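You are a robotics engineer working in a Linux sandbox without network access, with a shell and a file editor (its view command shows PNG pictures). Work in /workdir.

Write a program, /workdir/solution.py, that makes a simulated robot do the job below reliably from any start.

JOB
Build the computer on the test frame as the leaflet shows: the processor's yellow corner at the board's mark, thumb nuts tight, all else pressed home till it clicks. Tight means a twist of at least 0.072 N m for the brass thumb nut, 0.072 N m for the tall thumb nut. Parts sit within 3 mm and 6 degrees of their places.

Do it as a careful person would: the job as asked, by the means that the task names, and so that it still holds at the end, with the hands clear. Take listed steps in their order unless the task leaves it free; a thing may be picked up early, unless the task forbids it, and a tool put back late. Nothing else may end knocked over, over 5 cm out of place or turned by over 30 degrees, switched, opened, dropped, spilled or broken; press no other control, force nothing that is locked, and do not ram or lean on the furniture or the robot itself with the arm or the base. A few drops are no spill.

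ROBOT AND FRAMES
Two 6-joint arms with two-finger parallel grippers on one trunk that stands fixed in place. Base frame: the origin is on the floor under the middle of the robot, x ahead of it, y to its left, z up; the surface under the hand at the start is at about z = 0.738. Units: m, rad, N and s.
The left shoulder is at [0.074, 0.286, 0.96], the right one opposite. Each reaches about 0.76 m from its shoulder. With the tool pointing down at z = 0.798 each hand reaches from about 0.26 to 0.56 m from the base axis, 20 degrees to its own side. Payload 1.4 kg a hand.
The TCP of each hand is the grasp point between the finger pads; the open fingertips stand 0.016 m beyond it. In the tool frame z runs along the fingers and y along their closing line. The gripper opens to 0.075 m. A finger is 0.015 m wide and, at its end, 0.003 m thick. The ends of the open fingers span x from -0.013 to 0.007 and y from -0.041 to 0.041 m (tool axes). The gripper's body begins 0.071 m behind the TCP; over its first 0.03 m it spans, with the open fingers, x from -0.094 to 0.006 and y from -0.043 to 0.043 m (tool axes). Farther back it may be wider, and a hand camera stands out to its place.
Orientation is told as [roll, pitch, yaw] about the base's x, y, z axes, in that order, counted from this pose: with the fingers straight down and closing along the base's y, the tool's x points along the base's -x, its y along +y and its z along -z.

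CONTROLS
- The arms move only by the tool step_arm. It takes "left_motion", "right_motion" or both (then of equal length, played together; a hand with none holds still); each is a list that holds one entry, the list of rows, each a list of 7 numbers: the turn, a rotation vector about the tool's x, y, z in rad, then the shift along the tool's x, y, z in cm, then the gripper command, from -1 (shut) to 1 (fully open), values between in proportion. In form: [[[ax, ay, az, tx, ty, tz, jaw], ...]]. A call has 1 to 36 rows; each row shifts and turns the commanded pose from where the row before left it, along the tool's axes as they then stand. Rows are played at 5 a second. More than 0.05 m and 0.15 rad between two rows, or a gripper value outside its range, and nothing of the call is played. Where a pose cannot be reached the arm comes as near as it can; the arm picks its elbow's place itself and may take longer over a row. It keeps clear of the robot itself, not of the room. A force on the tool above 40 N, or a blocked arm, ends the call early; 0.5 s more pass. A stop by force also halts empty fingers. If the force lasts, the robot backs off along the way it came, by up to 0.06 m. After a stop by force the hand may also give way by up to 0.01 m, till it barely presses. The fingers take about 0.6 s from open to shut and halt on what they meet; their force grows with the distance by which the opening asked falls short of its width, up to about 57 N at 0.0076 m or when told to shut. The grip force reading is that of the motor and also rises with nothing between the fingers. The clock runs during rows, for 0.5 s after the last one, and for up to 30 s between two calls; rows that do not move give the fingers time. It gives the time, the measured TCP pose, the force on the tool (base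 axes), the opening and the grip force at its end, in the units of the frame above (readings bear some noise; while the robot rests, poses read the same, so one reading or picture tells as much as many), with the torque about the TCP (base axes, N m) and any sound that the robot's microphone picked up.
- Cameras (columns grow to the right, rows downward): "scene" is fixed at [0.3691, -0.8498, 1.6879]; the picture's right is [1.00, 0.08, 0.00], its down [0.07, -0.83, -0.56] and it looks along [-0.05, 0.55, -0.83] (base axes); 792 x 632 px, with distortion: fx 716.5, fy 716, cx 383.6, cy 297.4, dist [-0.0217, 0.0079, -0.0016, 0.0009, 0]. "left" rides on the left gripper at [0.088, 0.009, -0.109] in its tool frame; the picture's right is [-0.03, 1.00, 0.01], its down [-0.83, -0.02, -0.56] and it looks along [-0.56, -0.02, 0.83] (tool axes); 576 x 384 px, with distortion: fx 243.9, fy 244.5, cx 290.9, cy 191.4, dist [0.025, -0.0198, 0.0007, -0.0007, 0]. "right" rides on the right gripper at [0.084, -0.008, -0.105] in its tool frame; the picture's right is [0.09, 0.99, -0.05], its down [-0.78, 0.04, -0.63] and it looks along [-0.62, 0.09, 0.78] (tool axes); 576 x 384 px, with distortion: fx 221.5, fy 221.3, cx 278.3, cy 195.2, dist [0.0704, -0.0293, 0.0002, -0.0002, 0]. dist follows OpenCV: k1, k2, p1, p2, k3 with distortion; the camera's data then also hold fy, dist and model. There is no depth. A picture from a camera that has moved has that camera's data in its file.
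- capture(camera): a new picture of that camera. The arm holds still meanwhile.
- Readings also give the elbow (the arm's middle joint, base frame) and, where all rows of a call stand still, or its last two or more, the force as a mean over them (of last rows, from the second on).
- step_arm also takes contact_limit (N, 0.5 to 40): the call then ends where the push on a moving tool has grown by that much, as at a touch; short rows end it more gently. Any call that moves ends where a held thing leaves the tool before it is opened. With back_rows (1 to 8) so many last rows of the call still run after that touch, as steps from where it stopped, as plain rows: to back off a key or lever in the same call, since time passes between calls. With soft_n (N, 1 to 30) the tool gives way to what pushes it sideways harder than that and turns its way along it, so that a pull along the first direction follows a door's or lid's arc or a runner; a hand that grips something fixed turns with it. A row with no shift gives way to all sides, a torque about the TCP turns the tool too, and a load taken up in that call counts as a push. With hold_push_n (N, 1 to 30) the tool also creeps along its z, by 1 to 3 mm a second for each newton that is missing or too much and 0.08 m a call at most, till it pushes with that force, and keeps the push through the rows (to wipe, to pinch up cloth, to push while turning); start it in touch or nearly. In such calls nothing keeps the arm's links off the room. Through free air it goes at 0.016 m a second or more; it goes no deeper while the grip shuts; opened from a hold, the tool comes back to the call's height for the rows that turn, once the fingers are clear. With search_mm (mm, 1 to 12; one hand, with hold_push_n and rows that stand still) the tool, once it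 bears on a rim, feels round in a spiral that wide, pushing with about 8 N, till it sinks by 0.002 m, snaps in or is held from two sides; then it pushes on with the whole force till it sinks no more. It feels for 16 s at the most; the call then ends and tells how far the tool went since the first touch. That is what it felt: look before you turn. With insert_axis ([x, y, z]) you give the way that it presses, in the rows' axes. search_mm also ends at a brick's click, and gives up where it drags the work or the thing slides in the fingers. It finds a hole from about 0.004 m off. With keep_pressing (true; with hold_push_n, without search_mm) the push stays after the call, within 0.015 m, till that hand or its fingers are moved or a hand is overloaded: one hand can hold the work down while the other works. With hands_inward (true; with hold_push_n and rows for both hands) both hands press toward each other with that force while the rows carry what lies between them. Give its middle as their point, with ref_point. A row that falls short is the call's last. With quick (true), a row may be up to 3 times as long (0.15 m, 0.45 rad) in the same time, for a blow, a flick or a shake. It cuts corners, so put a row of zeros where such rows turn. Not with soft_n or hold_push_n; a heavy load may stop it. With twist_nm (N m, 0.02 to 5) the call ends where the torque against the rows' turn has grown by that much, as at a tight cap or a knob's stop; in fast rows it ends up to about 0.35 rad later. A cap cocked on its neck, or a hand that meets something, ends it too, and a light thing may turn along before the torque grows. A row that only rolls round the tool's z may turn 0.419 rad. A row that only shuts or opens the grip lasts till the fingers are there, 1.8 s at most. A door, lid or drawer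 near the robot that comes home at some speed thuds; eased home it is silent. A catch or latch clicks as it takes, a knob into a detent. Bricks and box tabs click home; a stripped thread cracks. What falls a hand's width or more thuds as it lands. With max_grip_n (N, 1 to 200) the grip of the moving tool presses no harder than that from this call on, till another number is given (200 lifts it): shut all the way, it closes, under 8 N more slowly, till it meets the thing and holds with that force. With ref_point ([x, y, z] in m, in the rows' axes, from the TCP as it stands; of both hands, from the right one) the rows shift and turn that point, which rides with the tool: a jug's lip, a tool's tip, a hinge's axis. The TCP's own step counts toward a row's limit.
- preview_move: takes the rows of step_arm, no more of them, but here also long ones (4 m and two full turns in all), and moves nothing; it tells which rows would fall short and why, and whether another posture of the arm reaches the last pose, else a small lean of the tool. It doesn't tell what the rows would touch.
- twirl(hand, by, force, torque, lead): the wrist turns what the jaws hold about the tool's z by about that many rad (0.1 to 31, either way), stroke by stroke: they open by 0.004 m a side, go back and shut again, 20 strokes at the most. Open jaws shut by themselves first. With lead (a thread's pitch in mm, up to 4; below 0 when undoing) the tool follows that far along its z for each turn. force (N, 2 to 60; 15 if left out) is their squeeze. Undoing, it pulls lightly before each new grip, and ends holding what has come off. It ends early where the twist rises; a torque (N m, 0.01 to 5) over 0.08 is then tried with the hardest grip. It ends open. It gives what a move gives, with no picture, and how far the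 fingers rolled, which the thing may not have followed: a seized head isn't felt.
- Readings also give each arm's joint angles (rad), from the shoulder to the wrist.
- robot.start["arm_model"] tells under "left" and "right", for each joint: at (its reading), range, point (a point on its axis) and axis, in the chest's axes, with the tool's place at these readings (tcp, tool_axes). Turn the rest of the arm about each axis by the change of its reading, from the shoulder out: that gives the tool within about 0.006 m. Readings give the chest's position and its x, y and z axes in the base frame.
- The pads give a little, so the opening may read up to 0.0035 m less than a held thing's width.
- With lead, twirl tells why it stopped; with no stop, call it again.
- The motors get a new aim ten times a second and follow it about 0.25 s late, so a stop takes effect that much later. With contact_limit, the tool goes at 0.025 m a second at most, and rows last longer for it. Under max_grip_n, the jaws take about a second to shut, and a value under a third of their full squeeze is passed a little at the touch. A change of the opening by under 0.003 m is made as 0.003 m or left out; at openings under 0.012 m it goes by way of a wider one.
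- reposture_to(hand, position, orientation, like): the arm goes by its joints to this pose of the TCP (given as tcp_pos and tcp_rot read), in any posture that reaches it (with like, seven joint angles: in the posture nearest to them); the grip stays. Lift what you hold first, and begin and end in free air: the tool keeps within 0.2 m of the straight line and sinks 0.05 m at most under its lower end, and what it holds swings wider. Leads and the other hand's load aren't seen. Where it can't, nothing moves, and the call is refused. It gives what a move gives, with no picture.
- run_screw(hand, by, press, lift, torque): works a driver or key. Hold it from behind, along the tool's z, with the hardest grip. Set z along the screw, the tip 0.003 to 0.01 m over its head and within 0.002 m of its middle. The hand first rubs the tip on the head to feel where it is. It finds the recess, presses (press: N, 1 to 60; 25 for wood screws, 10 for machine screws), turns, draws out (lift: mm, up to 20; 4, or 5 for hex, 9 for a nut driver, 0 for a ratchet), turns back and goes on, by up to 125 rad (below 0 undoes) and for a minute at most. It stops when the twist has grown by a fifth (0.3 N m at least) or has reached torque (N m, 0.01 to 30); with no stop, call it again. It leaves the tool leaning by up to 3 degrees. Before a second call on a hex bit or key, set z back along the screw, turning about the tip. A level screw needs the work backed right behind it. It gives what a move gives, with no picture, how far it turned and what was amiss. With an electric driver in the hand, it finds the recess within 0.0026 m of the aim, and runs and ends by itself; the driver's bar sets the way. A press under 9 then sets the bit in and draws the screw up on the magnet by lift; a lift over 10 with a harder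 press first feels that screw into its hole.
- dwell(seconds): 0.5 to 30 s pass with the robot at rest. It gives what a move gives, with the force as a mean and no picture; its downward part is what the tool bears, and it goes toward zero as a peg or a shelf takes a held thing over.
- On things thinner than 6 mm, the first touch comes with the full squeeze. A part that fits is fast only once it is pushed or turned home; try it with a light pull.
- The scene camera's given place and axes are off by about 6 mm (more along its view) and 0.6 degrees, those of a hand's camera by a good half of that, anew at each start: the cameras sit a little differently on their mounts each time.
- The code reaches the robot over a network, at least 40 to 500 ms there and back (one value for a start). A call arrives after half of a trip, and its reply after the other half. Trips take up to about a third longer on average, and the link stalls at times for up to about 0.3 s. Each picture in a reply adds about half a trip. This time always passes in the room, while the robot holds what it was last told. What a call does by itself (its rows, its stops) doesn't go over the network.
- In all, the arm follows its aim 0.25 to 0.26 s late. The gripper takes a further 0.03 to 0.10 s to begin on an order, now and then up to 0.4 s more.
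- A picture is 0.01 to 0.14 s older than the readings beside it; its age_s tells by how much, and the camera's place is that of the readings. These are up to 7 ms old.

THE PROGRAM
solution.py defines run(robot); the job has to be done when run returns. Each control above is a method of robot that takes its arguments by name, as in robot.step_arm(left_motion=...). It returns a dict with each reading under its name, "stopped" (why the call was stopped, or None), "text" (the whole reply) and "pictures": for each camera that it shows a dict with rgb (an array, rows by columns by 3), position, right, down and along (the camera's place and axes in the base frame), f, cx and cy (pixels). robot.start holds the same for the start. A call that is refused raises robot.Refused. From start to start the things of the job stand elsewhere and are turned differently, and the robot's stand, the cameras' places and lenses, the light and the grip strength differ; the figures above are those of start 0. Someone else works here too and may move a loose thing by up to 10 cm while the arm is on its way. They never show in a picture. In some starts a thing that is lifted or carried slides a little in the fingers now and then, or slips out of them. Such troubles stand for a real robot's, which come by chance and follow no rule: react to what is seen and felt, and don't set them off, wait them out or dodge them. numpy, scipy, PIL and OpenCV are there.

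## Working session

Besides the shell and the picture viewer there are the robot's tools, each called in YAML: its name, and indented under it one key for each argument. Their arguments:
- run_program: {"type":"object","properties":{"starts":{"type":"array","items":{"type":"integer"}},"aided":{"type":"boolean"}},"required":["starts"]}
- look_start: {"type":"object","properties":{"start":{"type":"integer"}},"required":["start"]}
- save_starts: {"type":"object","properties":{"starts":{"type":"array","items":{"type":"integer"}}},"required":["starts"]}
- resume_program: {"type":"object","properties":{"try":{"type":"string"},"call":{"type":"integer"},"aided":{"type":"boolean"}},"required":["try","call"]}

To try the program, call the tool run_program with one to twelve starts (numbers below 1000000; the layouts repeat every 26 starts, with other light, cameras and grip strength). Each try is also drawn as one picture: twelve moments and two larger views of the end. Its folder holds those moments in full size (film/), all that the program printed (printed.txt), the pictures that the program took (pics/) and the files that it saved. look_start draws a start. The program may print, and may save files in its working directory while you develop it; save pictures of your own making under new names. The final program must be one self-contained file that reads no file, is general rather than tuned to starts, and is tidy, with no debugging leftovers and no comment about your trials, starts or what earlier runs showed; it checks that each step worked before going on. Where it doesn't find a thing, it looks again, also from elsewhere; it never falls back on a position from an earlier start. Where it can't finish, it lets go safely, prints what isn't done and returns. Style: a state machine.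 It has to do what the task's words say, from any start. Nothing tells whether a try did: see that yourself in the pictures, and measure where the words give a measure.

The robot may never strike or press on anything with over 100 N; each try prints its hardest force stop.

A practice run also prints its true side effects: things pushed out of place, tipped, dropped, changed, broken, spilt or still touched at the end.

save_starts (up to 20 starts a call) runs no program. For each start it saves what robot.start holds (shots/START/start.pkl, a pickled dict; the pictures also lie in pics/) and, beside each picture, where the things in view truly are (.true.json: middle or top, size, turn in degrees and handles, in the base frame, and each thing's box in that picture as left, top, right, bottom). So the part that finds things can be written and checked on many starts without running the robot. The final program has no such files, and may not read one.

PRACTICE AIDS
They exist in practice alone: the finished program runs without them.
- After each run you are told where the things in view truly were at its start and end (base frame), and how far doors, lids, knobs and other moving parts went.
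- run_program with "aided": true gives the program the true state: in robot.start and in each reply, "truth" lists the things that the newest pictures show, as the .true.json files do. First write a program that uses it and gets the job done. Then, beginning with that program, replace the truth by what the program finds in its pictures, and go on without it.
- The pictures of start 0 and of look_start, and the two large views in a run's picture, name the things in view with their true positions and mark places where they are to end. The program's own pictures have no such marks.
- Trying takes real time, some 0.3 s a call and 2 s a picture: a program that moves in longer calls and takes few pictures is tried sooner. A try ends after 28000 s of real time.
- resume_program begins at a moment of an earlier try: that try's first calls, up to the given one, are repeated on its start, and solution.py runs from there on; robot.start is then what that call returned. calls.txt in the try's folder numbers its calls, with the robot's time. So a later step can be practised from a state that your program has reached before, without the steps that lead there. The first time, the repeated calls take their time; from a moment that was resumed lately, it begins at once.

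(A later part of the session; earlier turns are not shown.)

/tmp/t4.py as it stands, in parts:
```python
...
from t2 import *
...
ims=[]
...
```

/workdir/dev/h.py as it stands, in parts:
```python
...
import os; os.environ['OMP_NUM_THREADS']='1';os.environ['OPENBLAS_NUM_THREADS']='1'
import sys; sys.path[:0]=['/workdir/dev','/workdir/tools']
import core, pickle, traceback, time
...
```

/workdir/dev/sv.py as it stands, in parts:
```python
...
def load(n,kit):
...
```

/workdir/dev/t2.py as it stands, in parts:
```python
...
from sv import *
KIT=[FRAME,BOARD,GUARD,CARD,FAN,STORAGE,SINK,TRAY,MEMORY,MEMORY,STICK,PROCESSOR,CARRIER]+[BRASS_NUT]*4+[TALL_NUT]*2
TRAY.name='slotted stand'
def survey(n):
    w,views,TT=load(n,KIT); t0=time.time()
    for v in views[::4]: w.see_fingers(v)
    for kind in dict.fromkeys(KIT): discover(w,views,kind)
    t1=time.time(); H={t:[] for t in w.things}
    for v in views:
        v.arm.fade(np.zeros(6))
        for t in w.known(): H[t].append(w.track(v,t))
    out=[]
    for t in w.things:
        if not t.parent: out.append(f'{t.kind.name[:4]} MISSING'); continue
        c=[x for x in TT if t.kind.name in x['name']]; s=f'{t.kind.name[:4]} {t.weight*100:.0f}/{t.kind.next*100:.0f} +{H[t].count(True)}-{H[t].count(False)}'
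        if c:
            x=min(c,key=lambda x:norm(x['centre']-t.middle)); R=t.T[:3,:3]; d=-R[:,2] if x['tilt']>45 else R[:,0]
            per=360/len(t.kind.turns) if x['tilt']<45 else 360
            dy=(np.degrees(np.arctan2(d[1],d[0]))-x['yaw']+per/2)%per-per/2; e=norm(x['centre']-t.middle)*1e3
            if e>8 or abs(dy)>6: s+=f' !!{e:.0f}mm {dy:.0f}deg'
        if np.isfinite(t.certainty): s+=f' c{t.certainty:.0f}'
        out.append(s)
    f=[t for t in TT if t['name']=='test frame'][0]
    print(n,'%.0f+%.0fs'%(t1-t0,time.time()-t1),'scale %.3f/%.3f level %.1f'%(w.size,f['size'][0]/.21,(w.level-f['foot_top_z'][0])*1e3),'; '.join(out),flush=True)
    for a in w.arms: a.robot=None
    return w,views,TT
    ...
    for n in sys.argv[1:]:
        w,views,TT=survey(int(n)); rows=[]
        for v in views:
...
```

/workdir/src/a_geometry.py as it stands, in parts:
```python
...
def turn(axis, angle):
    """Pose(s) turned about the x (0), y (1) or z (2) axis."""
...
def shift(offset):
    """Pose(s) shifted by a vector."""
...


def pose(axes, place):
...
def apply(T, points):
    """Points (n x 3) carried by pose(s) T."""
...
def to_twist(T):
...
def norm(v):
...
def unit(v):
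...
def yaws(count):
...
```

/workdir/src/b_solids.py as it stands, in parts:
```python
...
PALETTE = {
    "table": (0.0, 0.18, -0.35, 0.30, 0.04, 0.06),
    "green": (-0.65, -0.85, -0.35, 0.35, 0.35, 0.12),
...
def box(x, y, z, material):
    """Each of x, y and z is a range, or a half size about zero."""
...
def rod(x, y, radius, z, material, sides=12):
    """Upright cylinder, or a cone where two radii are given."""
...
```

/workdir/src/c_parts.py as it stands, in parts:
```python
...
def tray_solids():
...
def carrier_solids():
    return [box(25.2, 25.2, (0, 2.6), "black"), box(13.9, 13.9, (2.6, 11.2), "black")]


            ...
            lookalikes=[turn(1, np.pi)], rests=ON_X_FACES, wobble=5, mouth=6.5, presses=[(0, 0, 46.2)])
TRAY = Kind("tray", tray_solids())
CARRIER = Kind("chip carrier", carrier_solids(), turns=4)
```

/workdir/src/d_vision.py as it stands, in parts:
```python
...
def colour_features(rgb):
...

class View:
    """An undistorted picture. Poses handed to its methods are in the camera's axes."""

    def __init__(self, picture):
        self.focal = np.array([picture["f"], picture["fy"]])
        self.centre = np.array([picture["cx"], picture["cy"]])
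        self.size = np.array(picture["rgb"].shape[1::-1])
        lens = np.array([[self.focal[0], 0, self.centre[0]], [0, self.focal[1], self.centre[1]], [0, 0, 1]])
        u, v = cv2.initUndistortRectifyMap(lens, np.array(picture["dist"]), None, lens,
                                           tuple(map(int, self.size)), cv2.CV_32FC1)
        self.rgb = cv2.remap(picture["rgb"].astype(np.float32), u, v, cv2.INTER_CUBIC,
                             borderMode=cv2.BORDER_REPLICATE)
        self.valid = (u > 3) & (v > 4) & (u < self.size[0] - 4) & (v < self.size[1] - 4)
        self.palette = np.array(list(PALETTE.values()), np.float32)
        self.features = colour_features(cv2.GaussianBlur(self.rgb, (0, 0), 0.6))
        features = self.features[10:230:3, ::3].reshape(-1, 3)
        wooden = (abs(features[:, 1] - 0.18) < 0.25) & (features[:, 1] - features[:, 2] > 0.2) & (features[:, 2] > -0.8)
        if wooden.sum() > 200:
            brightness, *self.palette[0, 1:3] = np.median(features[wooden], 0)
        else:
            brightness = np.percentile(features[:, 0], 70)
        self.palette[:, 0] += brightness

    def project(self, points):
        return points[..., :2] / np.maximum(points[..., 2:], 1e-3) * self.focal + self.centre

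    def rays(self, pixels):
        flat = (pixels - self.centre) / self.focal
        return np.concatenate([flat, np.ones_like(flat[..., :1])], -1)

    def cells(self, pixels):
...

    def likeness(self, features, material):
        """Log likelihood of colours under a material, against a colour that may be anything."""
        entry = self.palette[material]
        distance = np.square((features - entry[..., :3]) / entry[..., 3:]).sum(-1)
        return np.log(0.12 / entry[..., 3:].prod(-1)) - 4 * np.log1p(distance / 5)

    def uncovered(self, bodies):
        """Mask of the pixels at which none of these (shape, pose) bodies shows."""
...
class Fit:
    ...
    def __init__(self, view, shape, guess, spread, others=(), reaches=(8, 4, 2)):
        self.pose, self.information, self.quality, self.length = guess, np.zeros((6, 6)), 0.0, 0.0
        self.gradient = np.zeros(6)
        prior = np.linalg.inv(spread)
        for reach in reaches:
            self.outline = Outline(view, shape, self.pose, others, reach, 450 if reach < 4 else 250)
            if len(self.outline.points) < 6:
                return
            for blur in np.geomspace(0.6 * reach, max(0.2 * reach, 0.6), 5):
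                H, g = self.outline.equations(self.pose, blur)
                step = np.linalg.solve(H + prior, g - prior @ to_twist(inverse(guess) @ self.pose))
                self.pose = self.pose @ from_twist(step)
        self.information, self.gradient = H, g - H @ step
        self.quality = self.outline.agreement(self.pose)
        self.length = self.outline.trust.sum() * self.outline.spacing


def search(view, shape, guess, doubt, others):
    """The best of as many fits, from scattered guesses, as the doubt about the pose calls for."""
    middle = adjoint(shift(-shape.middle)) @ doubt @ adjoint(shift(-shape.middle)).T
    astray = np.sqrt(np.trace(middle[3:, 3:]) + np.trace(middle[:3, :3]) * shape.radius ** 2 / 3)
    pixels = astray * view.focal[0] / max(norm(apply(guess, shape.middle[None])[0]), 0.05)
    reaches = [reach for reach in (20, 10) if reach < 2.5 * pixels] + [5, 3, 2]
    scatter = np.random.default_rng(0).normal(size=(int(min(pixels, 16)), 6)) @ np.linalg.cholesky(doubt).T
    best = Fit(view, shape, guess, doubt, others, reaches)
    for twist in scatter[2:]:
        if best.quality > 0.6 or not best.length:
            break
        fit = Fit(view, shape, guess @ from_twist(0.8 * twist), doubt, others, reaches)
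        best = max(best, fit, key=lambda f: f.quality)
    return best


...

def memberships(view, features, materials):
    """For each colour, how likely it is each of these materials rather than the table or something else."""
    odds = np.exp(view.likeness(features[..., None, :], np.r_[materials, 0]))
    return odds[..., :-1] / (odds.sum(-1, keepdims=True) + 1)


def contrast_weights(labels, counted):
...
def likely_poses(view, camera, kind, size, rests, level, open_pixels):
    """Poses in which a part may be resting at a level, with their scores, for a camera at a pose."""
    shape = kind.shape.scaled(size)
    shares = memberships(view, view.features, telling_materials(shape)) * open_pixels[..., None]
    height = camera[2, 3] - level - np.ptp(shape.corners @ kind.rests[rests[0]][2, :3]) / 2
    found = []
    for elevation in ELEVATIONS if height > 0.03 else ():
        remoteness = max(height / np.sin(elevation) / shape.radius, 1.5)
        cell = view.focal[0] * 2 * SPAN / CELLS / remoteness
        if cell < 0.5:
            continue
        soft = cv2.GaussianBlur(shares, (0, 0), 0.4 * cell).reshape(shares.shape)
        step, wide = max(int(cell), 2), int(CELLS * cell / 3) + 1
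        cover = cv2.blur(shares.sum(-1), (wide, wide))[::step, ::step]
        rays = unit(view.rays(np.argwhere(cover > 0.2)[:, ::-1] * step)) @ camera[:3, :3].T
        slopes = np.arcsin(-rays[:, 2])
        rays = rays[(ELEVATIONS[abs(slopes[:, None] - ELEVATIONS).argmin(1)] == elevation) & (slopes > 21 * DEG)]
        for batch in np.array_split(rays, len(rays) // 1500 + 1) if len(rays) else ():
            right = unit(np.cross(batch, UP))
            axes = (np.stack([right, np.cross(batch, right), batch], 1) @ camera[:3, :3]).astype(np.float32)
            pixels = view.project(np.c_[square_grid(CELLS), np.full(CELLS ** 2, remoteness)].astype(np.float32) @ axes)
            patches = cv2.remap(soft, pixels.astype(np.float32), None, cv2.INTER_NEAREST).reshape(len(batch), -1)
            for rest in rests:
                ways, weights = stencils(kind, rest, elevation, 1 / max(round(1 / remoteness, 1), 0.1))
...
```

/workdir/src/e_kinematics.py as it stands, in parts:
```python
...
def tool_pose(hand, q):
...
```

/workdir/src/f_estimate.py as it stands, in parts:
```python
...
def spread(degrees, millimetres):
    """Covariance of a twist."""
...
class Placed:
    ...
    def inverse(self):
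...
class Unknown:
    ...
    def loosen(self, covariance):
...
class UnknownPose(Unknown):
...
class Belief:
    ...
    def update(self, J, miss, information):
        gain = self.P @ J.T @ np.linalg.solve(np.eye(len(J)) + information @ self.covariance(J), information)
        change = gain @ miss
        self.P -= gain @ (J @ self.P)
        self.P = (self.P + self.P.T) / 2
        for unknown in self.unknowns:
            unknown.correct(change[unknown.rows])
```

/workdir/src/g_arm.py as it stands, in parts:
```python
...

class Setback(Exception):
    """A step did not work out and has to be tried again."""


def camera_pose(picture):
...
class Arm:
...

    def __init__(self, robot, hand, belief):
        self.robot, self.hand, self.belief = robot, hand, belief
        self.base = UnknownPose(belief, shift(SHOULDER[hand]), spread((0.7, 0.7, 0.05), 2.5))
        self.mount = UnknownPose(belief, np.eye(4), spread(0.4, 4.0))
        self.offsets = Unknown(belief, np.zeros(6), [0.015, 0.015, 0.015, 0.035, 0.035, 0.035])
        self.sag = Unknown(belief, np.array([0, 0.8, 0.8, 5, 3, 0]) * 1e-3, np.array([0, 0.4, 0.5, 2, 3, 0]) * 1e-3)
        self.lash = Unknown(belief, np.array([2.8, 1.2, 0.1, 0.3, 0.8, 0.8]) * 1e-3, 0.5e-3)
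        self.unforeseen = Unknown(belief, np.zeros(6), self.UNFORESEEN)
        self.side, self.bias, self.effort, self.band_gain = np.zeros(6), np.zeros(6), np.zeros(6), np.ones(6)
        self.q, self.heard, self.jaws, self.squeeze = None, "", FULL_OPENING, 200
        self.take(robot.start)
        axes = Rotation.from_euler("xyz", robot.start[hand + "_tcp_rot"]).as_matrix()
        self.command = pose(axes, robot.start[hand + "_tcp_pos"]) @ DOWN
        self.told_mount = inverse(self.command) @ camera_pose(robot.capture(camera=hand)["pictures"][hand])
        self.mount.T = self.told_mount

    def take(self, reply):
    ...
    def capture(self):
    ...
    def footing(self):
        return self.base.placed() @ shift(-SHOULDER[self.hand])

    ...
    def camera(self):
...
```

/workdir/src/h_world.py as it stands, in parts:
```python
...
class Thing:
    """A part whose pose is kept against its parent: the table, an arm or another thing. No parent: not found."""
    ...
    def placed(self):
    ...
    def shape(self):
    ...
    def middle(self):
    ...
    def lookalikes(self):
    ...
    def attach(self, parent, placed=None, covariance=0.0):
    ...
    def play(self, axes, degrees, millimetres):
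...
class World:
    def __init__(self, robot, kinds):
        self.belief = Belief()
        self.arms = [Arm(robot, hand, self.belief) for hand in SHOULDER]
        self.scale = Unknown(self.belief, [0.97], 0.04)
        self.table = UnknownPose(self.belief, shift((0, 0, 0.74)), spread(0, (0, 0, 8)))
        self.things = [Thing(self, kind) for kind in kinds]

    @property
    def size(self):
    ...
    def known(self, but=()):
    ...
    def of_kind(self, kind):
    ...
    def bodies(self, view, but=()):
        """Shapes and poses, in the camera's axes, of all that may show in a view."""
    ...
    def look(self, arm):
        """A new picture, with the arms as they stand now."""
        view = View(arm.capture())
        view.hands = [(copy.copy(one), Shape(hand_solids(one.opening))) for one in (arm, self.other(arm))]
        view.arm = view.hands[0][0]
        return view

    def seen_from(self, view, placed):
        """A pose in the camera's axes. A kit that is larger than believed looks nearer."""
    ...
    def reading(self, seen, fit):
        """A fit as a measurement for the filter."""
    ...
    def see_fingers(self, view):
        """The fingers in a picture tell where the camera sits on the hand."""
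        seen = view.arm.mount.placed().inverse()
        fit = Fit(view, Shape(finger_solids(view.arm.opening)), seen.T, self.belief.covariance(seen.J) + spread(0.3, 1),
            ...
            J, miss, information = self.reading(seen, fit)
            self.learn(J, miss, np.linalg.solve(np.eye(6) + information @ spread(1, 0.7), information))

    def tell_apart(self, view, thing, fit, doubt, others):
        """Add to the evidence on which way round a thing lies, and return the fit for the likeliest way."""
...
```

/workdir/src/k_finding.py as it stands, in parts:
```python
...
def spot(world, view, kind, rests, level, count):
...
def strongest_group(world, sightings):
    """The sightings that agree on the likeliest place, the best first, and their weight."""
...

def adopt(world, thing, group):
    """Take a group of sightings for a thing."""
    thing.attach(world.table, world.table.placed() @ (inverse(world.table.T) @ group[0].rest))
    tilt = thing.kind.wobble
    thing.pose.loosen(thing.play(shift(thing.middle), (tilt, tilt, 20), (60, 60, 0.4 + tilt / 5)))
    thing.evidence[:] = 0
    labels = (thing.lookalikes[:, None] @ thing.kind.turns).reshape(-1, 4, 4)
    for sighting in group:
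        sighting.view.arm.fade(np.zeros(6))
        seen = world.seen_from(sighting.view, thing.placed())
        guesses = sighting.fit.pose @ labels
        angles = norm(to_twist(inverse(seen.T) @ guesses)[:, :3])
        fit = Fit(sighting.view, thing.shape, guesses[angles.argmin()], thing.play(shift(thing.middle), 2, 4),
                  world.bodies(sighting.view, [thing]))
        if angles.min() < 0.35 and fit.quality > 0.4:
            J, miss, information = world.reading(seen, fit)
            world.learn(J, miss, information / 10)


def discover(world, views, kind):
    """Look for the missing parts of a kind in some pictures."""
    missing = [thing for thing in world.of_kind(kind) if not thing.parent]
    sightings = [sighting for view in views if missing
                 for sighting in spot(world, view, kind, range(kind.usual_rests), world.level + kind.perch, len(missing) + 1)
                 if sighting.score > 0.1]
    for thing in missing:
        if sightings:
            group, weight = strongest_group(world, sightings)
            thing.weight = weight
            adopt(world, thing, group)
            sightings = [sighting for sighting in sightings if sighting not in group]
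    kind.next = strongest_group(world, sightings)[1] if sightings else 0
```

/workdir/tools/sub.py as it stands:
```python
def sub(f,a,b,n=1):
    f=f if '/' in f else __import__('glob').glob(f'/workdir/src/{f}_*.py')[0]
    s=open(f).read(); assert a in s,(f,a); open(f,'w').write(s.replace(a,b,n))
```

```bash
cd /workdir && python - <<'P'
import sys,re; sys.path.insert(0,'/workdir/tools')
from sub import sub
s=open('src/b_solids.py').read()
for k,v in dict(green=(-.72,-.7,-.36,.3,.28,.13),black=(-1.2,0,0,.4,.08,.12),slate=(-.65,-.05,.06,.28,.07,.1),white=(.15,.01,-.01,.3,.06,.09),steel=(-.1,-.01,0,.42,.08,.12),
   yellow=(-.15,.25,-1.08,.32,.09,.28),gold=(-.35,.22,-.95,.4,.1,.28),orange=(-.25,.62,-.62,.35,.12,.22),blades=(-.85,.52,-.45,.6,.22,.3),brass=(-.5,.26,-1.05,.5,.1,.33),copper=(-.6,.55,-.47,.5,.16,.2),
   red=(-.7,.84,-.08,.35,.2,.15),blue=(-.55,-.4,.45,.3,.2,.17),shade=(-.65,.08,-.17,.45,.1,.18)).items():
    s=re.sub(rf'"{k}": \(.*?\)',f'"{k}": ('+', '.join('%.2f'%x for x in v)+')',s)
open('src/b_solids.py','w').write(s)
sub('d','''def memberships(view, features, materials):
    """For each colour, how likely it is each of these materials rather than the table or something else."""
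    odds = np.exp(view.likeness(features[..., None, :], np.r_[materials, 0]))
    return odds[..., :-1] / (odds.sum(-1, keepdims=True) + 1)
''','''def memberships(view, features, materials):
    """For each colour, how likely it is each of these materials rather than the table or something else."""
    odds = [view.odds(features, material) for material in materials]
    total = sum(odds) + view.odds(features, 0) + 1
    return np.stack([one / total for one in odds], -1)
''')
sub('d','''    def likeness(self, features, material):
        """Log likelihood of colours under a material, against a colour that may be anything."""
        entry = self.palette[material]
        distance = np.square((features - entry[..., :3]) / entry[..., 3:]).sum(-1)
        return np.log(0.12 / entry[..., 3:].prod(-1)) - 4 * np.log1p(distance / 5)
''','''    def odds(self, features, material):
        """Likelihood of colours under a material, against a colour that may be anything."""
        entry = self.palette[material]
        distance = sum(np.square((features[..., k] - entry[..., k]) / entry[..., k + 3]) for k in range(3))
        return 0.12 / entry[..., 3:].prod(-1) / np.square(np.square(1 + distance / 5))

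    def likeness(self, features, material):
        return np.log(self.odds(features, material))
''')
sub('d','''    height = camera[2, 3] - level - np.ptp''','''    wood = np.float32(view.odds(view.features, 0) > 1) * open_pixels - 0.25 * np.float32(open_pixels)
    height = camera[2, 3] - level - np.ptp''')
sub('d','''        cover = cv2.blur(shares.sum(-1), (wide, wide))[::step, ::step]
        rays = unit(view.rays(np.argwhere(cover > 0.2)[:, ::-1] * step)) @ camera[:3, :3].T
''','''        wider = int(CELLS * cell * (0.8 + 0.025 / shape.radius))
        promising = (cv2.blur(cover, (wide, wide)) > 0.2) & (cv2.blur(wood, (wider, wider)) >= 0)
        rays = unit(view.rays(np.argwhere(promising[::step, ::step])[:, ::-1] * step)) @ camera[:3, :3].T
''')
sub('d','''    found = []
''','''    found, cover = [], shares.sum(-1)
''')
sub('c','''    return [box(25.2, 25.2, (0, 2.6), "black"), box(13.9, 13.9, (2.6, 11.2), "black")]''','''    return [rod(0, 0, 28, (0, 2.6), "black"), rod(0, 0, 16, (2.6, 11.1), "black")]''')
sub('c','tray_solids())\nCARR','tray_solids(), lookalikes=yaws(2)[1:], wobble=0.05)\nCARR')
sub('f','''        change = gain @ miss
        self.P -= gain @ (J @ self.P)
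        self.P = (self.P + self.P.T) / 2
        for unknown in self.unknowns:
            unknown.correct(change[unknown.rows])
''','''        self.P -= gain @ (J @ self.P)
        self.P = (self.P + self.P.T) / 2
        self.correct(gain @ miss)

    def correct(self, change):
        for unknown in self.unknowns:
            unknown.correct(change[unknown.rows])

    def adjust(self, measure):
        """Weigh all that measure() yields together, so that the odd wrong one loses out. Returns the doubt left."""
        moved = np.zeros(self.SIZE)
        for tolerance in np.geomspace(5000, 20, 7):
            H, g = np.zeros_like(self.P), np.zeros(self.SIZE)
            for J, miss, information in measure():
                weighted = J.T @ information / (1 + miss @ information @ miss / tolerance) ** 2
                H, g = H + weighted @ J, g + weighted @ (miss + J @ moved)
            left = np.linalg.solve(np.eye(self.SIZE) + self.P @ H, self.P)
            self.correct(left @ g - moved)
            moved = left @ g
        return (left + left.T) / 2


def blunted(information, covariance):
    """The information that is left when a measurement has this further error."""
    return np.linalg.solve(np.eye(6) + information @ covariance, information)
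''')
sub('h','np.linalg.solve(np.eye(6) + information @ spread(1, 0.7), information)','blunted(information, spread(1, 0.7))')
sub('h','''        self.things = [Thing(self, kind) for kind in kinds]
''','''        self.things = [Thing(self, kind) for kind in kinds]
        self.chart = None
''')
s=open('src/k_finding.py').read(); s=s[:s.index('def adopt')]+'''def adopt(world, thing, group):
    """Take a group of sightings for a thing. Yields views with fits that agree on the thing's axes."""
    thing.attach(world.table, world.table.placed() @ (inverse(world.table.T) @ group[0].rest))
    tilt = thing.kind.wobble
    thing.pose.loosen(thing.play(shift(thing.middle), (tilt, tilt, 20), (60, 60, 0.4 + tilt / 5)))
    thing.evidence[:] = 0
    labels = (thing.lookalikes[:, None] @ thing.kind.turns).reshape(-1, 4, 4)
    for sighting in group:
        view, angles = sighting.view, norm(to_twist(inverse(thing.T) @ sighting.rest @ labels)[:, :3])
        fit = Fit(view, thing.shape, sighting.fit.pose @ labels[angles.argmin()], thing.play(shift(thing.middle), 2, 4),
                  world.bodies(view, [thing]))
        if angles.min() < 0.4 and fit.quality > 0.35:
            yield view, thing, fit


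def confirm(world, thing, views):
    """Views with fits that bear a newly found thing out; none if most views deny it."""
    seen, denials = [], 0
    for view in views:
        doubt, others = thing.play(shift(thing.middle), 1.5, 3), world.bodies(view, [thing])
        fit = Fit(view, thing.shape, inverse(view.arm.camera().T) @ thing.T, doubt, others)
        if fit.length > 15 and fit.quality > 0.4:
            seen.append((view, thing, world.tell_apart(view, thing, fit, doubt, others)))
        denials += fit.length > 40 and fit.quality < 0.25
    return seen if len(seen) > denials else []


def discover(world, views, kinds):
    """Look for the missing parts of some kinds in pictures, and learn the arms' errors on the way."""
    def measure():
        for view, thing, fit in fits:
            seen = world.seen_from(view, thing.placed())
            J, miss, information = world.reading(seen, fit)
            yield J, miss, blunted(information, play(seen.T, np.eye(4), 0.2, 1))

    missing = {kind: [thing for thing in world.of_kind(kind) if not thing.parent] for kind in kinds}
    spotted = {kind: [sighting for view in views if things
                      for sighting in spot(world, view, kind, range(kind.usual_rests), world.level + kind.perch, len(things) + 1)
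                      if sighting.score > 0.1] for kind, things in missing.items()}
    fits, found = [], []
    for kind, sightings in spotted.items():
        for thing in missing[kind]:
            group, thing.weight = strongest_group(world, sightings) if sightings else ([], 0)
            if thing.weight > 0.2:
                found.append(thing)
                fits += adopt(world, thing, group)
                sightings = [sighting for sighting in sightings if sighting not in group]
        kind.next = strongest_group(world, sightings)[1] if sightings else 0
    world.belief.adjust(measure)
    fits = []
    for thing in found:
        confirmed = confirm(world, thing, views)
        fits += confirmed
        thing.parent = thing.parent if confirmed else None
    world.belief.P = world.belief.adjust(measure)


class Chart:
    """Map of the table top: how far each place is from its edge, and from anything large that is not a part."""

    CELL, CORNER, SHAPE = 0.01, np.array([-0.2, -1.1]), (160, 220)

    def __init__(self, world, views):
        places = np.argwhere(np.ones(self.SHAPE)) * self.CELL + self.CORNER
        looks, votes = np.zeros((2, *self.SHAPE))
        for view in views:
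            seen = apply(inverse(view.arm.camera().T), np.c_[places, np.full(len(places), world.level)])
            cells = view.cells(view.project(seen).reshape(*self.SHAPE, 2))
            shown = view.uncovered(world.bodies(view))[cells]
            looks += shown
            votes += shown * (view.odds(view.features[cells], 0) > 0.2)
        wood = np.uint8(votes > 0.3 * looks)
        _, pieces, sizes, _ = cv2.connectedComponentsWithStats(cv2.erode(wood, np.ones((3, 3))))
        largest = np.argwhere(pieces == 1 + sizes[1:, cv2.CC_STAT_AREA].argmax())
        parts = np.transpose(self.cells(np.array([thing.middle for thing in world.known()])))
        top = cv2.fillConvexPoly(np.zeros_like(wood), cv2.convexHull(np.int32(np.vstack([largest, parts])[:, ::-1])), 1)
        strange = cv2.morphologyEx(top * (1 - wood) * (looks > 0), cv2.MORPH_OPEN, cv2.getStructuringElement(cv2.MORPH_ELLIPSE, (7, 7)))
        strange = cv2.dilate(strange, np.ones((5, 5))) * (1 - wood) * (looks > 0)
        self.to_edge, self.to_strange = ((cv2.distanceTransform(mask, cv2.DIST_L2, 5) - 0.5) * self.CELL for mask in (top, 1 - strange))

    def cells(self, points):
        whole = np.clip((points[..., :2] - self.CORNER) / self.CELL + 0.5, 0, np.array(self.SHAPE) - 1).astype(int)
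        return whole[..., 0], whole[..., 1]
'''
open('src/k_finding.py','w').write(s)
sub('dev/t2.py','for kind in dict.fromkeys(KIT): discover(w,views,kind)','for kinds in (KIT[:7],[TRAY],[MEMORY],[STICK,PROCESSOR],[BRASS_NUT,TALL_NUT]): discover(w,views,kinds)\n    w.chart=Chart(w,views)')
sub('dev/t2.py',",CARRIER]","]")
sub('dev/t2.py',"-R[:,2] if x['tilt']>45 else R[:,0]","-R[:,1] if t.kind is CARD else -R[:,2] if x['tilt']>45 else R[:,0]")
s=open('dev/t2.py').read(); s=s[:s.index('; rows=[]')]+'''
        im=np.dstack([w.chart.to_edge>0]*3)*np.uint8(120); im[w.chart.to_strange<0]=(0,0,255); im=cv2.resize(im,None,fx=2,fy=2,interpolation=0)
        for t in w.known(): cv2.fillConvexPoly(im,cv2.convexHull(np.int32((apply(t.T,t.shape.corners)[:,:2]-Chart.CORNER)[:,::-1]*200+1)),(0,255,0))
        cv2.imwrite(f'/tmp/chart{n}.png',im[::-1,::-1][30:,30:-30]); w.last=None; pickle.dump((w,views,TT),open(f'/tmp/w{n}.pkl','wb'))
'''; open('dev/t2.py','w').write(s)
P
cat > dev/t2.sh <<'P'
cd /workdir; python dev/t2.py 100 101 102 103 > /tmp/a.txt 2>&1 & python dev/t2.py 106 109 114 118 124 > /tmp/b.txt 2>&1; wait; cat /tmp/a.txt /tmp/b.txt | sed 's/\/0 / /g; s/-0\([; ]\)/\1/g'
P
bash dev/t2.sh; python tools/mont.py v/a.png 5 .75 /tmp/chart*.png
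```

```text
100 27+3s scale 0.922/0.929 level -0.5 test MISSING; main 78 +7-3 !!20mm 1deg; fan  46 +5 !!12mm 2deg; netw 41 +6-1 !!10mm 1deg c975; cool 88 +8 !!12mm 2deg; stor 73 +6-1 !!13mm 1deg; heat 35 +6-2 !!14mm 1deg; slot 71/44 +8-1 c448; memo 29/14 +8 !!14mm 2deg c1981; memo MISSING; boot 91/45 +5-1; proc 74/12 +5-1 !!15mm 1deg c442; bras 91 +6 !!11mm 1deg c316; bras 72 +3-1 !!18mm 1deg c252; bras 68 +5-1 !!18mm 2deg c217; bras 57 +5-1 !!17mm 0deg c363; tall 87/44 +5 !!16mm 1deg c472; tall 85/44 +8 !!13mm 1deg c413
101 25+15s scale 0.607/1.000 level 6.6 test 113 +2-10 !!52mm 1deg c476; main 91 +5-5 !!25mm 7deg; fan  113 +8 !!16mm 2deg; netw 119 +2-10 !!20mm 1deg c3999; cool 56 +5-3 !!20mm -9deg; stor 81 +8 !!13mm 2deg; heat 39/17 +8-2 !!16mm -20deg; slot 74/57 +9-3 c30; memo 35 +8-3 !!32mm 9deg c770; memo 22 +8-3 !!44mm 5deg c838; boot MISSING; proc MISSING; bras 31/18 +6-1 !!7mm 90deg c47; bras 28/18 +4-3 !!27mm 2deg c20; bras MISSING; bras MISSING; tall 60/27 +9 !!20mm -3deg c15; tall 38/27 +3-3 !!16mm 180deg c136
102 22+4s scale 0.637/0.924 level 4.5 test MISSING; main 82 +7 !!19mm 11deg; fan  58/11 +8 !!12mm -34deg; netw 110 +3-5 c921; cool MISSING; stor 83 +6 !!8mm -3deg; heat 22/10 +6 !!11mm -4deg; slot 100/51 +9 c5; memo MISSING; memo MISSING; boot 44/27 +6-1; proc 27/26 +0 !!605mm -131deg c13; bras 28 +6 !!7mm 99deg c72; bras 22 +5 !!6mm 167deg c2; bras 21 +4 c47; bras MISSING; tall 69/27 +6 !!2mm 178deg c113; tall 52/27 +5 c333
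103 25+9s scale 1.115/0.943 level -7.6 test 89 +10-3 !!22mm 3deg c511; main 51 +7-1 !!17mm 1deg; fan  66 +8 !!31mm 1deg; netw 80 +8 !!19mm -5deg c1542; cool 63 +6-1 !!26mm -6deg; stor 57 +4 !!15mm 0deg; heat 30 +4-3 !!26mm -1deg; slot 52/34 +9-1 c237; memo 46/13 +10 !!27mm -1deg c1086; memo 31/13 +9-1 !!21mm 9deg c831; boot 82 +7; proc 24 +6-2 !!25mm -3deg c99; bras 38 +4 !!23mm -4deg c21; bras 35 +5 !!14mm 6deg c188; bras 33 +3 !!16mm -3deg c129; bras 33 +6 !!15mm -4deg c474; tall 53/37 +6 !!20mm 2deg c371; tall 43/37 +5-1 !!42mm -155deg c45
106 29+7s scale 0.744/0.986 level 2.4 test 93 +3-8 !!9mm 1deg c1478; main 80 +8 !!11mm 1deg; fan  78 +6 !!16mm 1deg; netw 119 +8 !!21mm -4deg c4483; cool 62/11 +3-2 !!16mm -14deg; stor 38/11 +4 !!11mm 2deg; heat 24 +6-2 !!16mm -5deg; slot 71/46 +7-3 c41; memo 58/11 +7-1 !!34mm 2deg c450; memo 20/11 +9-1 !!33mm 5deg c438; boot 44/41 +4-2; proc 25/22 +1-5 !!12mm 1deg c47; bras 41/27 +5-4 !!323mm -48deg c21; bras 36/27 +5 !!9mm 5deg c274; bras 34/27 +7 !!11mm 1deg c137; bras MISSING; tall 58/35 +6 !!11mm 2deg c467; tall 53/35 +6 !!9mm 2deg c414
109 27+6s scale 0.818/0.943 level -6.3 test MISSING; main 81 +10-3 !!31mm 0deg; fan  70 +4-5 !!19mm 2deg; netw 87 +8-4 !!23mm -0deg c2025; cool MISSING; stor MISSING; heat 32 +5-5 !!14mm 3deg; slot MISSING; memo 46/16 +7-4 !!19mm -1deg c1119; memo 27/16 +7-3 !!20mm 1deg c1060; boot MISSING; proc MISSING; bras 50/14 +5-6 !!349mm 61deg c7; bras MISSING; bras 25/14 +6-6 !!367mm 168deg c22; bras 23/14 +7-2 !!15mm -5deg c75; tall MISSING; tall 44/40 +6-3 !!15mm 2deg c409
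114 26+8s scale 1.159/0.952 level -2.3 test 81 +8-3 !!19mm -8deg c532; main 80 +4-2 !!26mm -0deg; fan  48/11 +9 !!10mm 5deg; netw 107 +7 !!10mm 2deg c4684; cool 90/10 +9-1 !!13mm -14deg; stor 84 +6-2 !!17mm 1deg; heat 34 +2-6 !!18mm -8deg; slot MISSING; memo MISSING; memo MISSING; boot MISSING; proc 27/17 +7-1 !!17mm 6deg c63; bras 43/16 +8 !!12mm 6deg c469; bras 38/16 +6 !!15mm 3deg c65; bras 31/16 +4 !!17mm 0deg c22; bras MISSING; tall 43/29 +5 !!140mm 83deg c405; tall 34/29 +6 !!23mm -174deg c458
118 24+10s scale 1.259/0.938 level -6.1 test 92 +1-10 !!30mm -2deg c662; main 86 +5-4 !!43mm -4deg; fan  59 +5-3 !!37mm 3deg; netw 72 +8-2 !!25mm -1deg c3754; cool 110 +5-4 !!16mm -4deg; stor 73 +7-1 !!14mm -1deg; heat 34/10 +3-6 !!14mm -0deg; slot MISSING; memo MISSING; memo MISSING; boot 56/21 +6-2 !!14mm 24deg; proc MISSING; bras 33/19 +6-1 !!16mm 172deg c108; bras 30/19 +7-1 !!14mm 12deg c133; bras 25/19 +5-2 !!10mm -180deg c71; bras MISSING; tall 31/27 +6 !!10mm -7deg c563; tall 28/27 +7 !!407mm 64deg c179
124 23+4s scale 0.921/0.924 level 0.4 test MISSING; main 74 +6 !!13mm 1deg; fan  44 +8-4 !!15mm 1deg; netw MISSING; cool MISSING; stor 74/17 +6-2; heat 34 +8-5 !!12mm 1deg; slot 81/42 +9-2 c406; memo 23 +8-2 !!14mm 1deg c615; memo MISSING; boot 66/34 +8-2; proc 44/15 +8-4 !!10mm 1deg c333; bras 82 +7 !!9mm 6deg c466; bras 66 +7 c514; bras 59 +5 c336; bras 57 +8-4 !!14mm 3deg c264; tall 120/86 +10-3 !!11mm 2deg c608; tall 93/86 +9-3 !!9mm 2deg c443
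```

View /workdir/v/a.png

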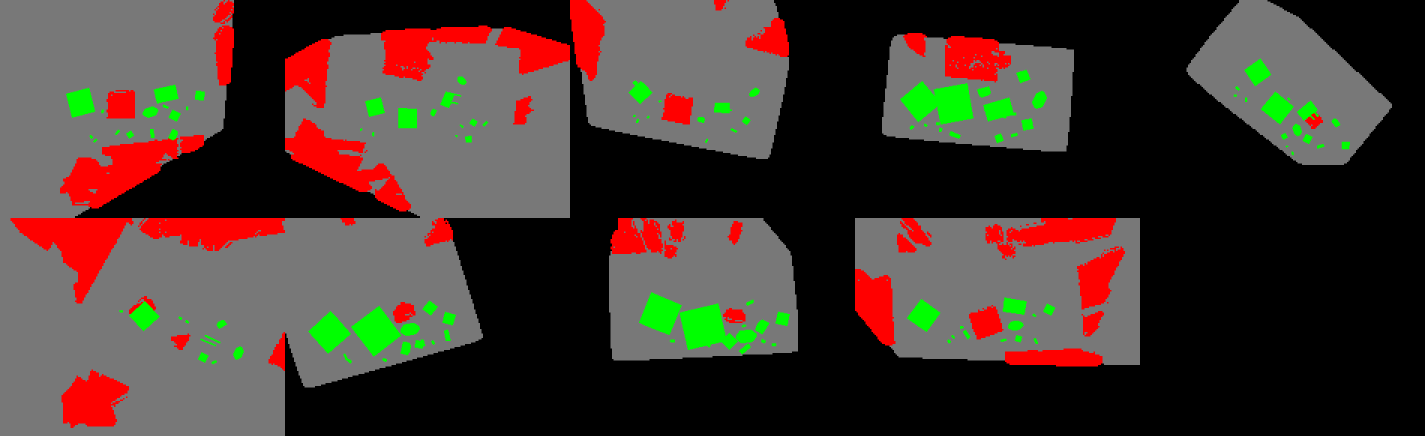

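```bash
cd /workdir && python - <<'P'
import sys,re; sys.path.insert(0,'/workdir/tools')
from sub import sub
sub('d','''        self.gradient = np.zeros(6)
''','''        self.gradient, self.radius = np.zeros(6), shape.radius
''')
sub('d','''def search(''','''    def resize(self, shape):
        """A larger shape looks the same from as much farther away."""
        self.pose, self.radius = pose(self.pose[:3, :3], self.pose[:3, 3] * shape.radius / self.radius), shape.radius


def search(''')
sub('d','''spacing


    def resize''','''spacing

    def resize''')
sub('k','''            seen = world.seen_from(view, thing.placed())
''','''            seen = world.seen_from(view, thing.placed())
            fit.resize(thing.shape)
''')
P
cat > /tmp/t5.py <<'P'
import sys; sys.path[:0]=['/workdir/dev']
from t4 import *
n=int(sys.argv[1]); w,views,TT=survey(n)
for k,v in enumerate(views):
    r=[Fit(v,t.shape,w.seen_from(v,t.placed()).T,spread(1,2),w.bodies(v,[t])) for t in w.known()]
    print(k,v.palette[0,:3].round(2),'%.2f'%np.median([f.quality for f in r if f.length>15]+[.5]),end='; ')
w.last=None; pickle.dump((w,views,TT),open(f'/tmp/w{n}.pkl','wb'))
P
python /tmp/t5.py 124 > /tmp/a.txt & python /tmp/t5.py 109; wait; echo; cat /tmp/a.txt
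```

```text
109 31+5s scale 0.938/0.943 level 5.8 test 95/0 +10-4 !!11mm 1deg c999; main 81/0 +10-3 !!14mm 1deg; fan  70/0 +5-4; netw 87/0 +8-4 !!10mm 1deg c3295; cool 50/0 +6-4 !!8mm 1deg; stor MISSING; heat MISSING; slot 53/20 +8-5 c206; memo 53/19 +8-4 !!9mm 1deg c1585; memo 33/19 +7-4 !!8mm 1deg c1982; boot 74/15 +5-3; proc MISSING; bras 60/0 +6-5 !!13mm 2deg c201; bras 55/0 +8-1 !!16mm 2deg c306; bras 42/0 +7-2 !!14mm 1deg c163; bras MISSING; tall 63/17 +7-3 !!12mm 1deg c448; tall 46/17 +6-3 c366
0 [ 4.45  0.23 -0.07] 0.00; 1 [ 4.6   0.35 -0.29] 0.03; 2 [ 4.63  0.36 -0.31] 0.00; 3 [ 4.48  0.27 -0.12] 0.52; 4 [ 4.54  0.21 -0.06] 0.17; 5 [ 4.51  0.35 -0.3 ] 0.57; 6 [ 4.54  0.35 -0.3 ] 0.65; 7 [ 4.26  0.23 -0.06] 0.44; 8 [ 4.7   0.16 -0.32] 0.80; 9 [ 4.61  0.16 -0.32] 0.79; 10 [ 4.54  0.16 -0.3 ] 0.76; 11 [ 4.68  0.16 -0.31] 0.81; 12 [ 4.46  0.16 -0.3 ] 0.78; 13 [ 4.65  0.16 -0.31] 0.75; 14 [ 4.5   0.16 -0.31] 0.74; 15 [ 4.43  0.16 -0.31] 0.76; 
124 27+5s scale 0.924/0.924 level 1.3 test 121/0 +10-3 !!11mm 1deg c1441; main 74/0 +6-0 !!13mm 1deg; fan  44/0 +8-4 !!18mm 2deg; netw MISSING; cool 99/0 +10-4 !!17mm 1deg; stor 74/17 +6-2 !!8mm 1deg; heat 34/0 +8-5 !!13mm 2deg; slot 95/17 +8-2 c182; memo MISSING; memo MISSING; boot 65/38 +8-2; proc 48/0 +8-4 !!12mm 1deg c417; bras 84/0 +7-0 !!9mm 5deg c505; bras 67/0 +7-0 !!8mm 1deg c431; bras 60/0 +5-0 c424; bras 55/0 +8-4 !!16mm 3deg c254; tall 119/74 +10-3 !!13mm 2deg c629; tall 100/74 +9-3 !!11mm 2deg c453
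0 [ 4.68  0.04 -0.3 ] 0.00; 1 [ 4.66  0.05 -0.29] 0.13; 2 [ 4.66  0.05 -0.3 ] 0.02; 3 [ 4.59  0.05 -0.28] 0.62; 4 [ 4.67  0.04 -0.29] 0.53; 5 [ 4.69  0.05 -0.29] 0.64; 6 [ 4.67  0.05 -0.29] 0.68; 7 [ 4.62  0.05 -0.3 ] 0.71; 8 [ 4.7   0.05 -0.22] 0.73; 9 [ 4.56  0.06 -0.22] 0.72; 10 [ 4.73  0.05 -0.21] 0.71; 11 [ 4.53  0.06 -0.22] 0.73; 12 [ 4.72  0.05 -0.21] 0.67; 13 [ 4.71  0.05 -0.22] 0.69; 14 [ 4.74  0.05 -0.22] 0.67; 15 [ 4.76  0.05 -0.22] 0.72; 
```

```bash
cd /workdir && cat > /tmp/t6.py <<'P'
import sys; sys.path[:0]=['/workdir/dev']
from t2 import *
for n in (100,101,102,103,106,109,114,118,124):
    log,TT,st=pickle.load(open(sorted(glob.glob(f'/workdir/runs/*_start{n}/survey.pkl'))[-1],'rb')); o=[]
    for h in SHOULDER:
        G=[];W=[]
        for l in log:
            if l[0]!=h: continue
            v=View(l[-1]); M=inverse(tool_pose(h,l[1]))@camera_pose(l[-1]); u=v.project(apply(inverse(M),np.array([[.006,y,z] for y in np.linspace(-.03,.03,30) for z in np.linspace(-.075,-.085,6)])))
            g=np.log(v.rgb[v.cells(u)].mean(0)); G.append([g.mean(),g[0]-g[1],g[2]-g[1]])
            f=colour_features(v.rgb[10:200:3,::3]/np.exp(g-g.mean())).reshape(-1,3); k=(f[:,1]-f[:,2]>.25)&(f[:,1]>-.05); W.append(np.median(f[k],0))
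        o.append(f'{np.median(G,0).round(2)}{np.std(G,0).round(2)} wood {np.median(W,0).round(2)}')
    print(n,*o)
P
python /tmp/t6.py | sed 's/  */ /g'
```

```text
100 [ 3.19 -0.03 -0.06][0.31 0.02 0.02] wood [ 4.4 0.05 -0.26] [ 3.16 -0.03 0.07][0.35 0.01 0.01] wood [ 4.49 0.09 -0.31]
101 [3.17 0.05 0. ][0.15 0.01 0.01] wood [ 4.55 0.13 -0.36] [ 3.41 0.02 -0.06][0.16 0.01 0.01] wood [ 4.56 0.13 -0.34]
102 [ 3.62 0.09 -0.05][0.24 0.01 0.01] wood [ 4.56 0.04 -0.27] [3.38 0.03 0.02][0.4 0.01 0.01] wood [ 4.3 0.06 -0.25]
103 [ 3.21 -0.12 0.18][0.25 0.02 0.02] wood [ 4.48 0.14 -0.4 ] [ 3.51 -0.05 0.09][0.26 0.01 0.01] wood [ 4.56 0.1 -0.35]
106 [ 3.41 -0.16 0.01][0.17 0.01 0. ] wood [ 4.78 0.17 -0.33] [ 3.54 0.06 -0.06][0.17 0.01 0.01] wood [ 4.62 0.12 -0.3 ]
109 [ 3.18 0.3 -0.09][0.2 0.01 0. ] wood [ 4.55 0.08 -0.23] [ 3.53 0.02 -0.01][0.14 0. 0. ] wood [ 4.57 0.14 -0.3 ]
114 [ 3.2 -0.02 -0.03][0.22 0.01 0.01] wood [ 4.73 0.1 -0.26] [ 3.55 -0.05 0.03][0.15 0.01 0.01] wood [ 4.73 0.12 -0.31]
118 [ 3.14 -0.1 0. ][0.17 0.01 0.01] wood [ 4.61 0.14 -0.3 ] [ 3.5 -0.11 0.16][0.23 0.01 0. ] wood [ 4.65 0.19 -0.34]
124 [ 3.17 -0.03 0.07][0.19 0.01 0.02] wood [ 4.67 0.07 -0.35] [3.56 0.01 0.13][0.25 0. 0.01] wood [ 4.72 0.04 -0.33]
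```

```bash
cd /workdir && python - <<'P'
import sys,re; sys.path.insert(0,'/workdir/tools')
from sub import sub
s=open('src/d_vision.py').read(); a=s.index('class View:'); b=s.index('    def project(')
s=s[:a]+'''class View:
    """An undistorted picture. Poses handed to its methods are in the camera's axes.

    tint is the camera's colour cast; wood is the table's colour as last seen."""

    def __init__(self, picture, tint, wood):
        self.focal = np.array([picture["f"], picture["fy"]])
        self.centre = np.array([picture["cx"], picture["cy"]])
        self.size = np.array(picture["rgb"].shape[1::-1])
        lens = np.array([[self.focal[0], 0, self.centre[0]], [0, self.focal[1], self.centre[1]], [0, 0, 1]])
        u, v = cv2.initUndistortRectifyMap(lens, np.array(picture["dist"]), None, lens,
                                           tuple(map(int, self.size)), cv2.CV_32FC1)
        self.rgb = cv2.remap(np.float32(picture["rgb"] / tint), u, v, cv2.INTER_CUBIC, borderMode=cv2.BORDER_REPLICATE)
        self.valid = np.pad(((u > 3) & (v > 4) & (u < self.size[0] - 4) & (v < self.size[1] - 4))[3:-3, 3:-3], 3)
        self.features = colour_features(cv2.GaussianBlur(self.rgb, (0, 0), 0.6))
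        some = self.features[10:260:3, ::3].reshape(-1, 3)
        wooden = some[(abs(some[:, 1:] - PALETTE["table"][1:3]) < 0.17).all(1)]
        self.wood = np.median(wooden, 0) if len(wooden) > 1500 else wood
        self.palette = np.array(list(PALETTE.values()), np.float32)
        self.palette[:, 0] += self.wood[0]
        self.palette[0, :3] = self.wood

'''+s[b:]; open('src/d_vision.py','w').write(s)
sub('b','"table": (0.0, 0.18, -0.35','"table": (0.00, 0.11, -0.33')
sub('g','''    def __init__(self, robot, hand, belief):
        self.robot, self.hand, self.belief = robot, hand, belief
        self.base = UnknownPose(belief, shift(SHOULDER[hand]), spread((0.7, 0.7, 0.05), 2.5))''','''    def __init__(self, robot, hand, belief, trunk):
        self.robot, self.hand, self.trunk = robot, hand, trunk
        self.base = UnknownPose(belief, inverse(trunk.T) @ shift(SHOULDER[hand]), spread((0.3, 0.3, 0.05), 2))''')
sub('g','return self.base.placed() @','return self.trunk.placed() @ self.base.placed() @')
sub('g','''        self.told_mount = inverse(self.command) @ camera_pose(robot.capture(camera=hand)["pictures"][hand])
        self.mount.T = self.told_mount
''','''        picture = self.capture()
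        self.mount.T = inverse(self.command) @ camera_pose(picture)
        self.wood = np.array([4.55, *PALETTE["table"][1:3]])
        view = View(picture, 1, self.wood)
        grey = view.rgb[view.cells(view.project(apply(inverse(self.mount.T), GREY_PATCH)))].mean(0)
        self.tint = (grey / grey.mean()) ** 0.9
''')
sub('g','''

class Setback''','''GREY_PATCH = np.array([(6, y, z) for y in range(-30, 31, 2) for z in range(-85, -74, 2)]) * MM


class Setback''')
sub('h','''        self.arms = [Arm(robot, hand, self.belief) for''','''        trunk = UnknownPose(self.belief, shift((0, 0, 0.9)), spread((0.7, 1, 0), 0))
        self.arms = [Arm(robot, hand, self.belief, trunk) for''')
sub('h','''View(arm.capture())
''','''View(arm.capture(), arm.tint, arm.wood)
        arm.wood = view.wood
''')
sub('dev/t2.py','''    out=[]
''','''    out=[]; d=[(np.arctan2(*x['centre'][1::-1])-np.arctan2(*t.middle[1::-1])) for t in w.known() for x in TT if t.kind in KIT[:7] and t.kind.name in x['name']]; G=turn(2,-np.median(d))
    for x in TT: x['centre']=G[:3,:3]@x['centre']; x['yaw']-=np.degrees(np.median(d))
''')
P
bash dev/t2.sh; python tools/mont.py v/a.png 5 .6 /tmp/chart*.png
```

```text
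100 28+3s scale 0.932/0.929 level -0.3 test 102 +10 !!10mm 0deg c1283; main 80 +8 !!12mm 1deg; fan  51/11 +6; netw 39 +6 c1623; cool 85 +8; stor 77 +6 !!9mm 1deg; heat 40/14 +7-1 !!9mm 0deg; slot 72/29 +8 c403; memo 35 +8 c2123; memo MISSING; boot 91/46 +5; proc 72/12 +5-1 !!10mm 0deg c412; bras 93 +6 c296; bras 68 +3 !!12mm 1deg c265; bras 67 +5 !!11mm 2deg c239; bras 60 +5 !!12mm 1deg c389; tall 78/54 +5 !!10mm 0deg c406; tall 76/54 +8 c405
101 26+3s scale 1.002/1.000 level 3.7 test 125 +10 c1642; main 95 +8; fan  108/16 +9; netw 118 +9 c5163; cool 62 +7; stor 82 +8; heat 46 +8-1 !!6mm -8deg; slot 66/28 +10 c457; memo 47/20 +8 c3347; memo 33/20 +9 c1747; boot 111/60 +7; proc 59/20 +7 c431; bras 84 +6 c216; bras 84 +4 c431; bras 71 +4 c142; bras 64 +5 c315; tall 71/43 +8 c616; tall 66/43 +4 c553
102 23+3s scale 0.923/0.924 level 0.8 test 101 +10 c1293; main 80 +7; fan  57/11 +8; netw 110 +9 c5404; cool 87 +6; stor 82 +6; heat 23 +7; slot 81/38 +10 c11; memo MISSING; memo MISSING; boot 115/26 +8; proc 87 +8 c460; bras 88 +5 c340; bras 60 +5 c239; bras 58 +6 c46; bras 34 +4 !!2mm -180deg c9; tall 91/83 +5 c401; tall 90/83 +8 !!54mm -73deg c129
103 25+3s scale 0.944/0.943 level 0.7 test 106 +11 !!14mm -0deg c1183; main 59 +6 !!12mm -0deg; fan  79 +8 !!15mm -0deg; netw 90 +7 !!13mm -1deg c2133; cool 57 +6 !!12mm -0deg; stor 59/10 +3 !!14mm 0deg; heat 26/10 +5-2 !!15mm -0deg; slot 65/27 +10 c468; memo 84/11 +10 !!14mm -1deg c3283; memo 63/11 +10 !!14mm -0deg c1333; boot 104/29 +7; proc 56/18 +5-2 !!14mm 1deg c402; bras 81 +7 !!14mm 2deg c403; bras 78 +6 !!13mm -0deg c522; bras 67 +5 !!14mm 1deg c403; bras 62 +3 !!14mm -0deg c162; tall 83/63 +5 !!14mm -0deg c457; tall 68/63 +7 !!117mm -175deg c411
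106 33+4s scale 0.986/0.986 level 3.4 test 105 +10 !!9mm -0deg c1552; main 89 +8 !!11mm -0deg; fan  88 +6; netw 123 +8 c4861; cool 74 +5; stor 51/19 +4; heat 29 +9; slot 97/28 +11 c432; memo 60/17 +10 c1225; memo 54/17 +10 c1147; boot 86/66 +7; proc 73/11 +6-2 !!8mm -1deg c430; bras 101 +7 c453; bras 101 +7 !!10mm -1deg c449; bras 94 +5 c589; bras 70 +5 !!12mm -1deg c323; tall 76/47 +6 !!10mm 0deg c432; tall 52/47 +5 !!361mm -129deg c86
109 25+3s scale 0.937/0.943 level 8.5 test 108 +11 !!12mm 1deg c1402; main 98 +12 !!14mm 1deg; fan  76 +6 !!11mm 1deg; netw 86 +8 !!11mm 0deg c3520; cool 63 +6 !!11mm 1deg; stor MISSING; heat 35 +6-1 !!11mm 1deg; slot 71/20 +9 c334; memo 53/19 +8 !!10mm 0deg c2005; memo 22/19 +7 !!10mm 1deg c1634; boot 90/52 +5 !!10mm 1deg; proc 36/12 +4 !!12mm -91deg c143; bras 95 +7 !!14mm 0deg c292; bras 93 +8 !!14mm 2deg c379; bras 89 +8 !!15mm 1deg c403; bras 39 +4 !!13mm 72deg c32; tall 73/35 +7 !!13mm 1deg c419; tall 47/35 +6 !!10mm 0deg c321
114 24+3s scale 0.948/0.952 level 3.2 test 76 +11 c1227; main 81 +5; fan  50/10 +9; netw 108 +7 c4903; cool 84 +10; stor 85 +8; heat 39 +7-1; slot 73/30 +9 c171; memo MISSING; memo MISSING; boot 52/40 +7; proc 60/17 +3-5 !!4mm -180deg c33; bras 106/14 +8 c426; bras 80/14 +6 c414; bras 53/14 +4 c75; bras 43/14 +5 c70; tall 65/48 +6 c428; tall 49/48 +8 c383
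118 25+3s scale 0.939/0.938 level 0.4 test 89 +11 c1111; main 92 +9; fan  78 +8; netw 104 +9 c5380; cool 100 +10; stor 77 +8; heat 48/17 +8; slot 72/32 +9 c72; memo 51 +8 c2137; memo MISSING; boot 82/67 +8; proc 55/22 +3-1 c282; bras 101 +6 c417; bras 87 +8 c477; bras 83 +5 c266; bras 71 +7 c486; tall 71/58 +6 c442; tall 71/58 +6 c466
124 23+3s scale 0.924/0.924 level 1.2 test 124 +12 c1657; main 76 +6; fan  42/11 +8; netw MISSING; cool 99 +10 !!8mm 0deg; stor 73/21 +7; heat 39 +8-2; slot 95/18 +9 c263; memo 24 +8 !!8mm 0deg c2313; memo MISSING; boot 94/34 +8; proc 64/12 +8-1 c405; bras 84 +7 c499; bras 69 +8 c247; bras 68 +7 c488; bras 67 +5 c251; tall 104/67 +9 c643; tall 68/67 +9 !!95mm 3deg c290
```

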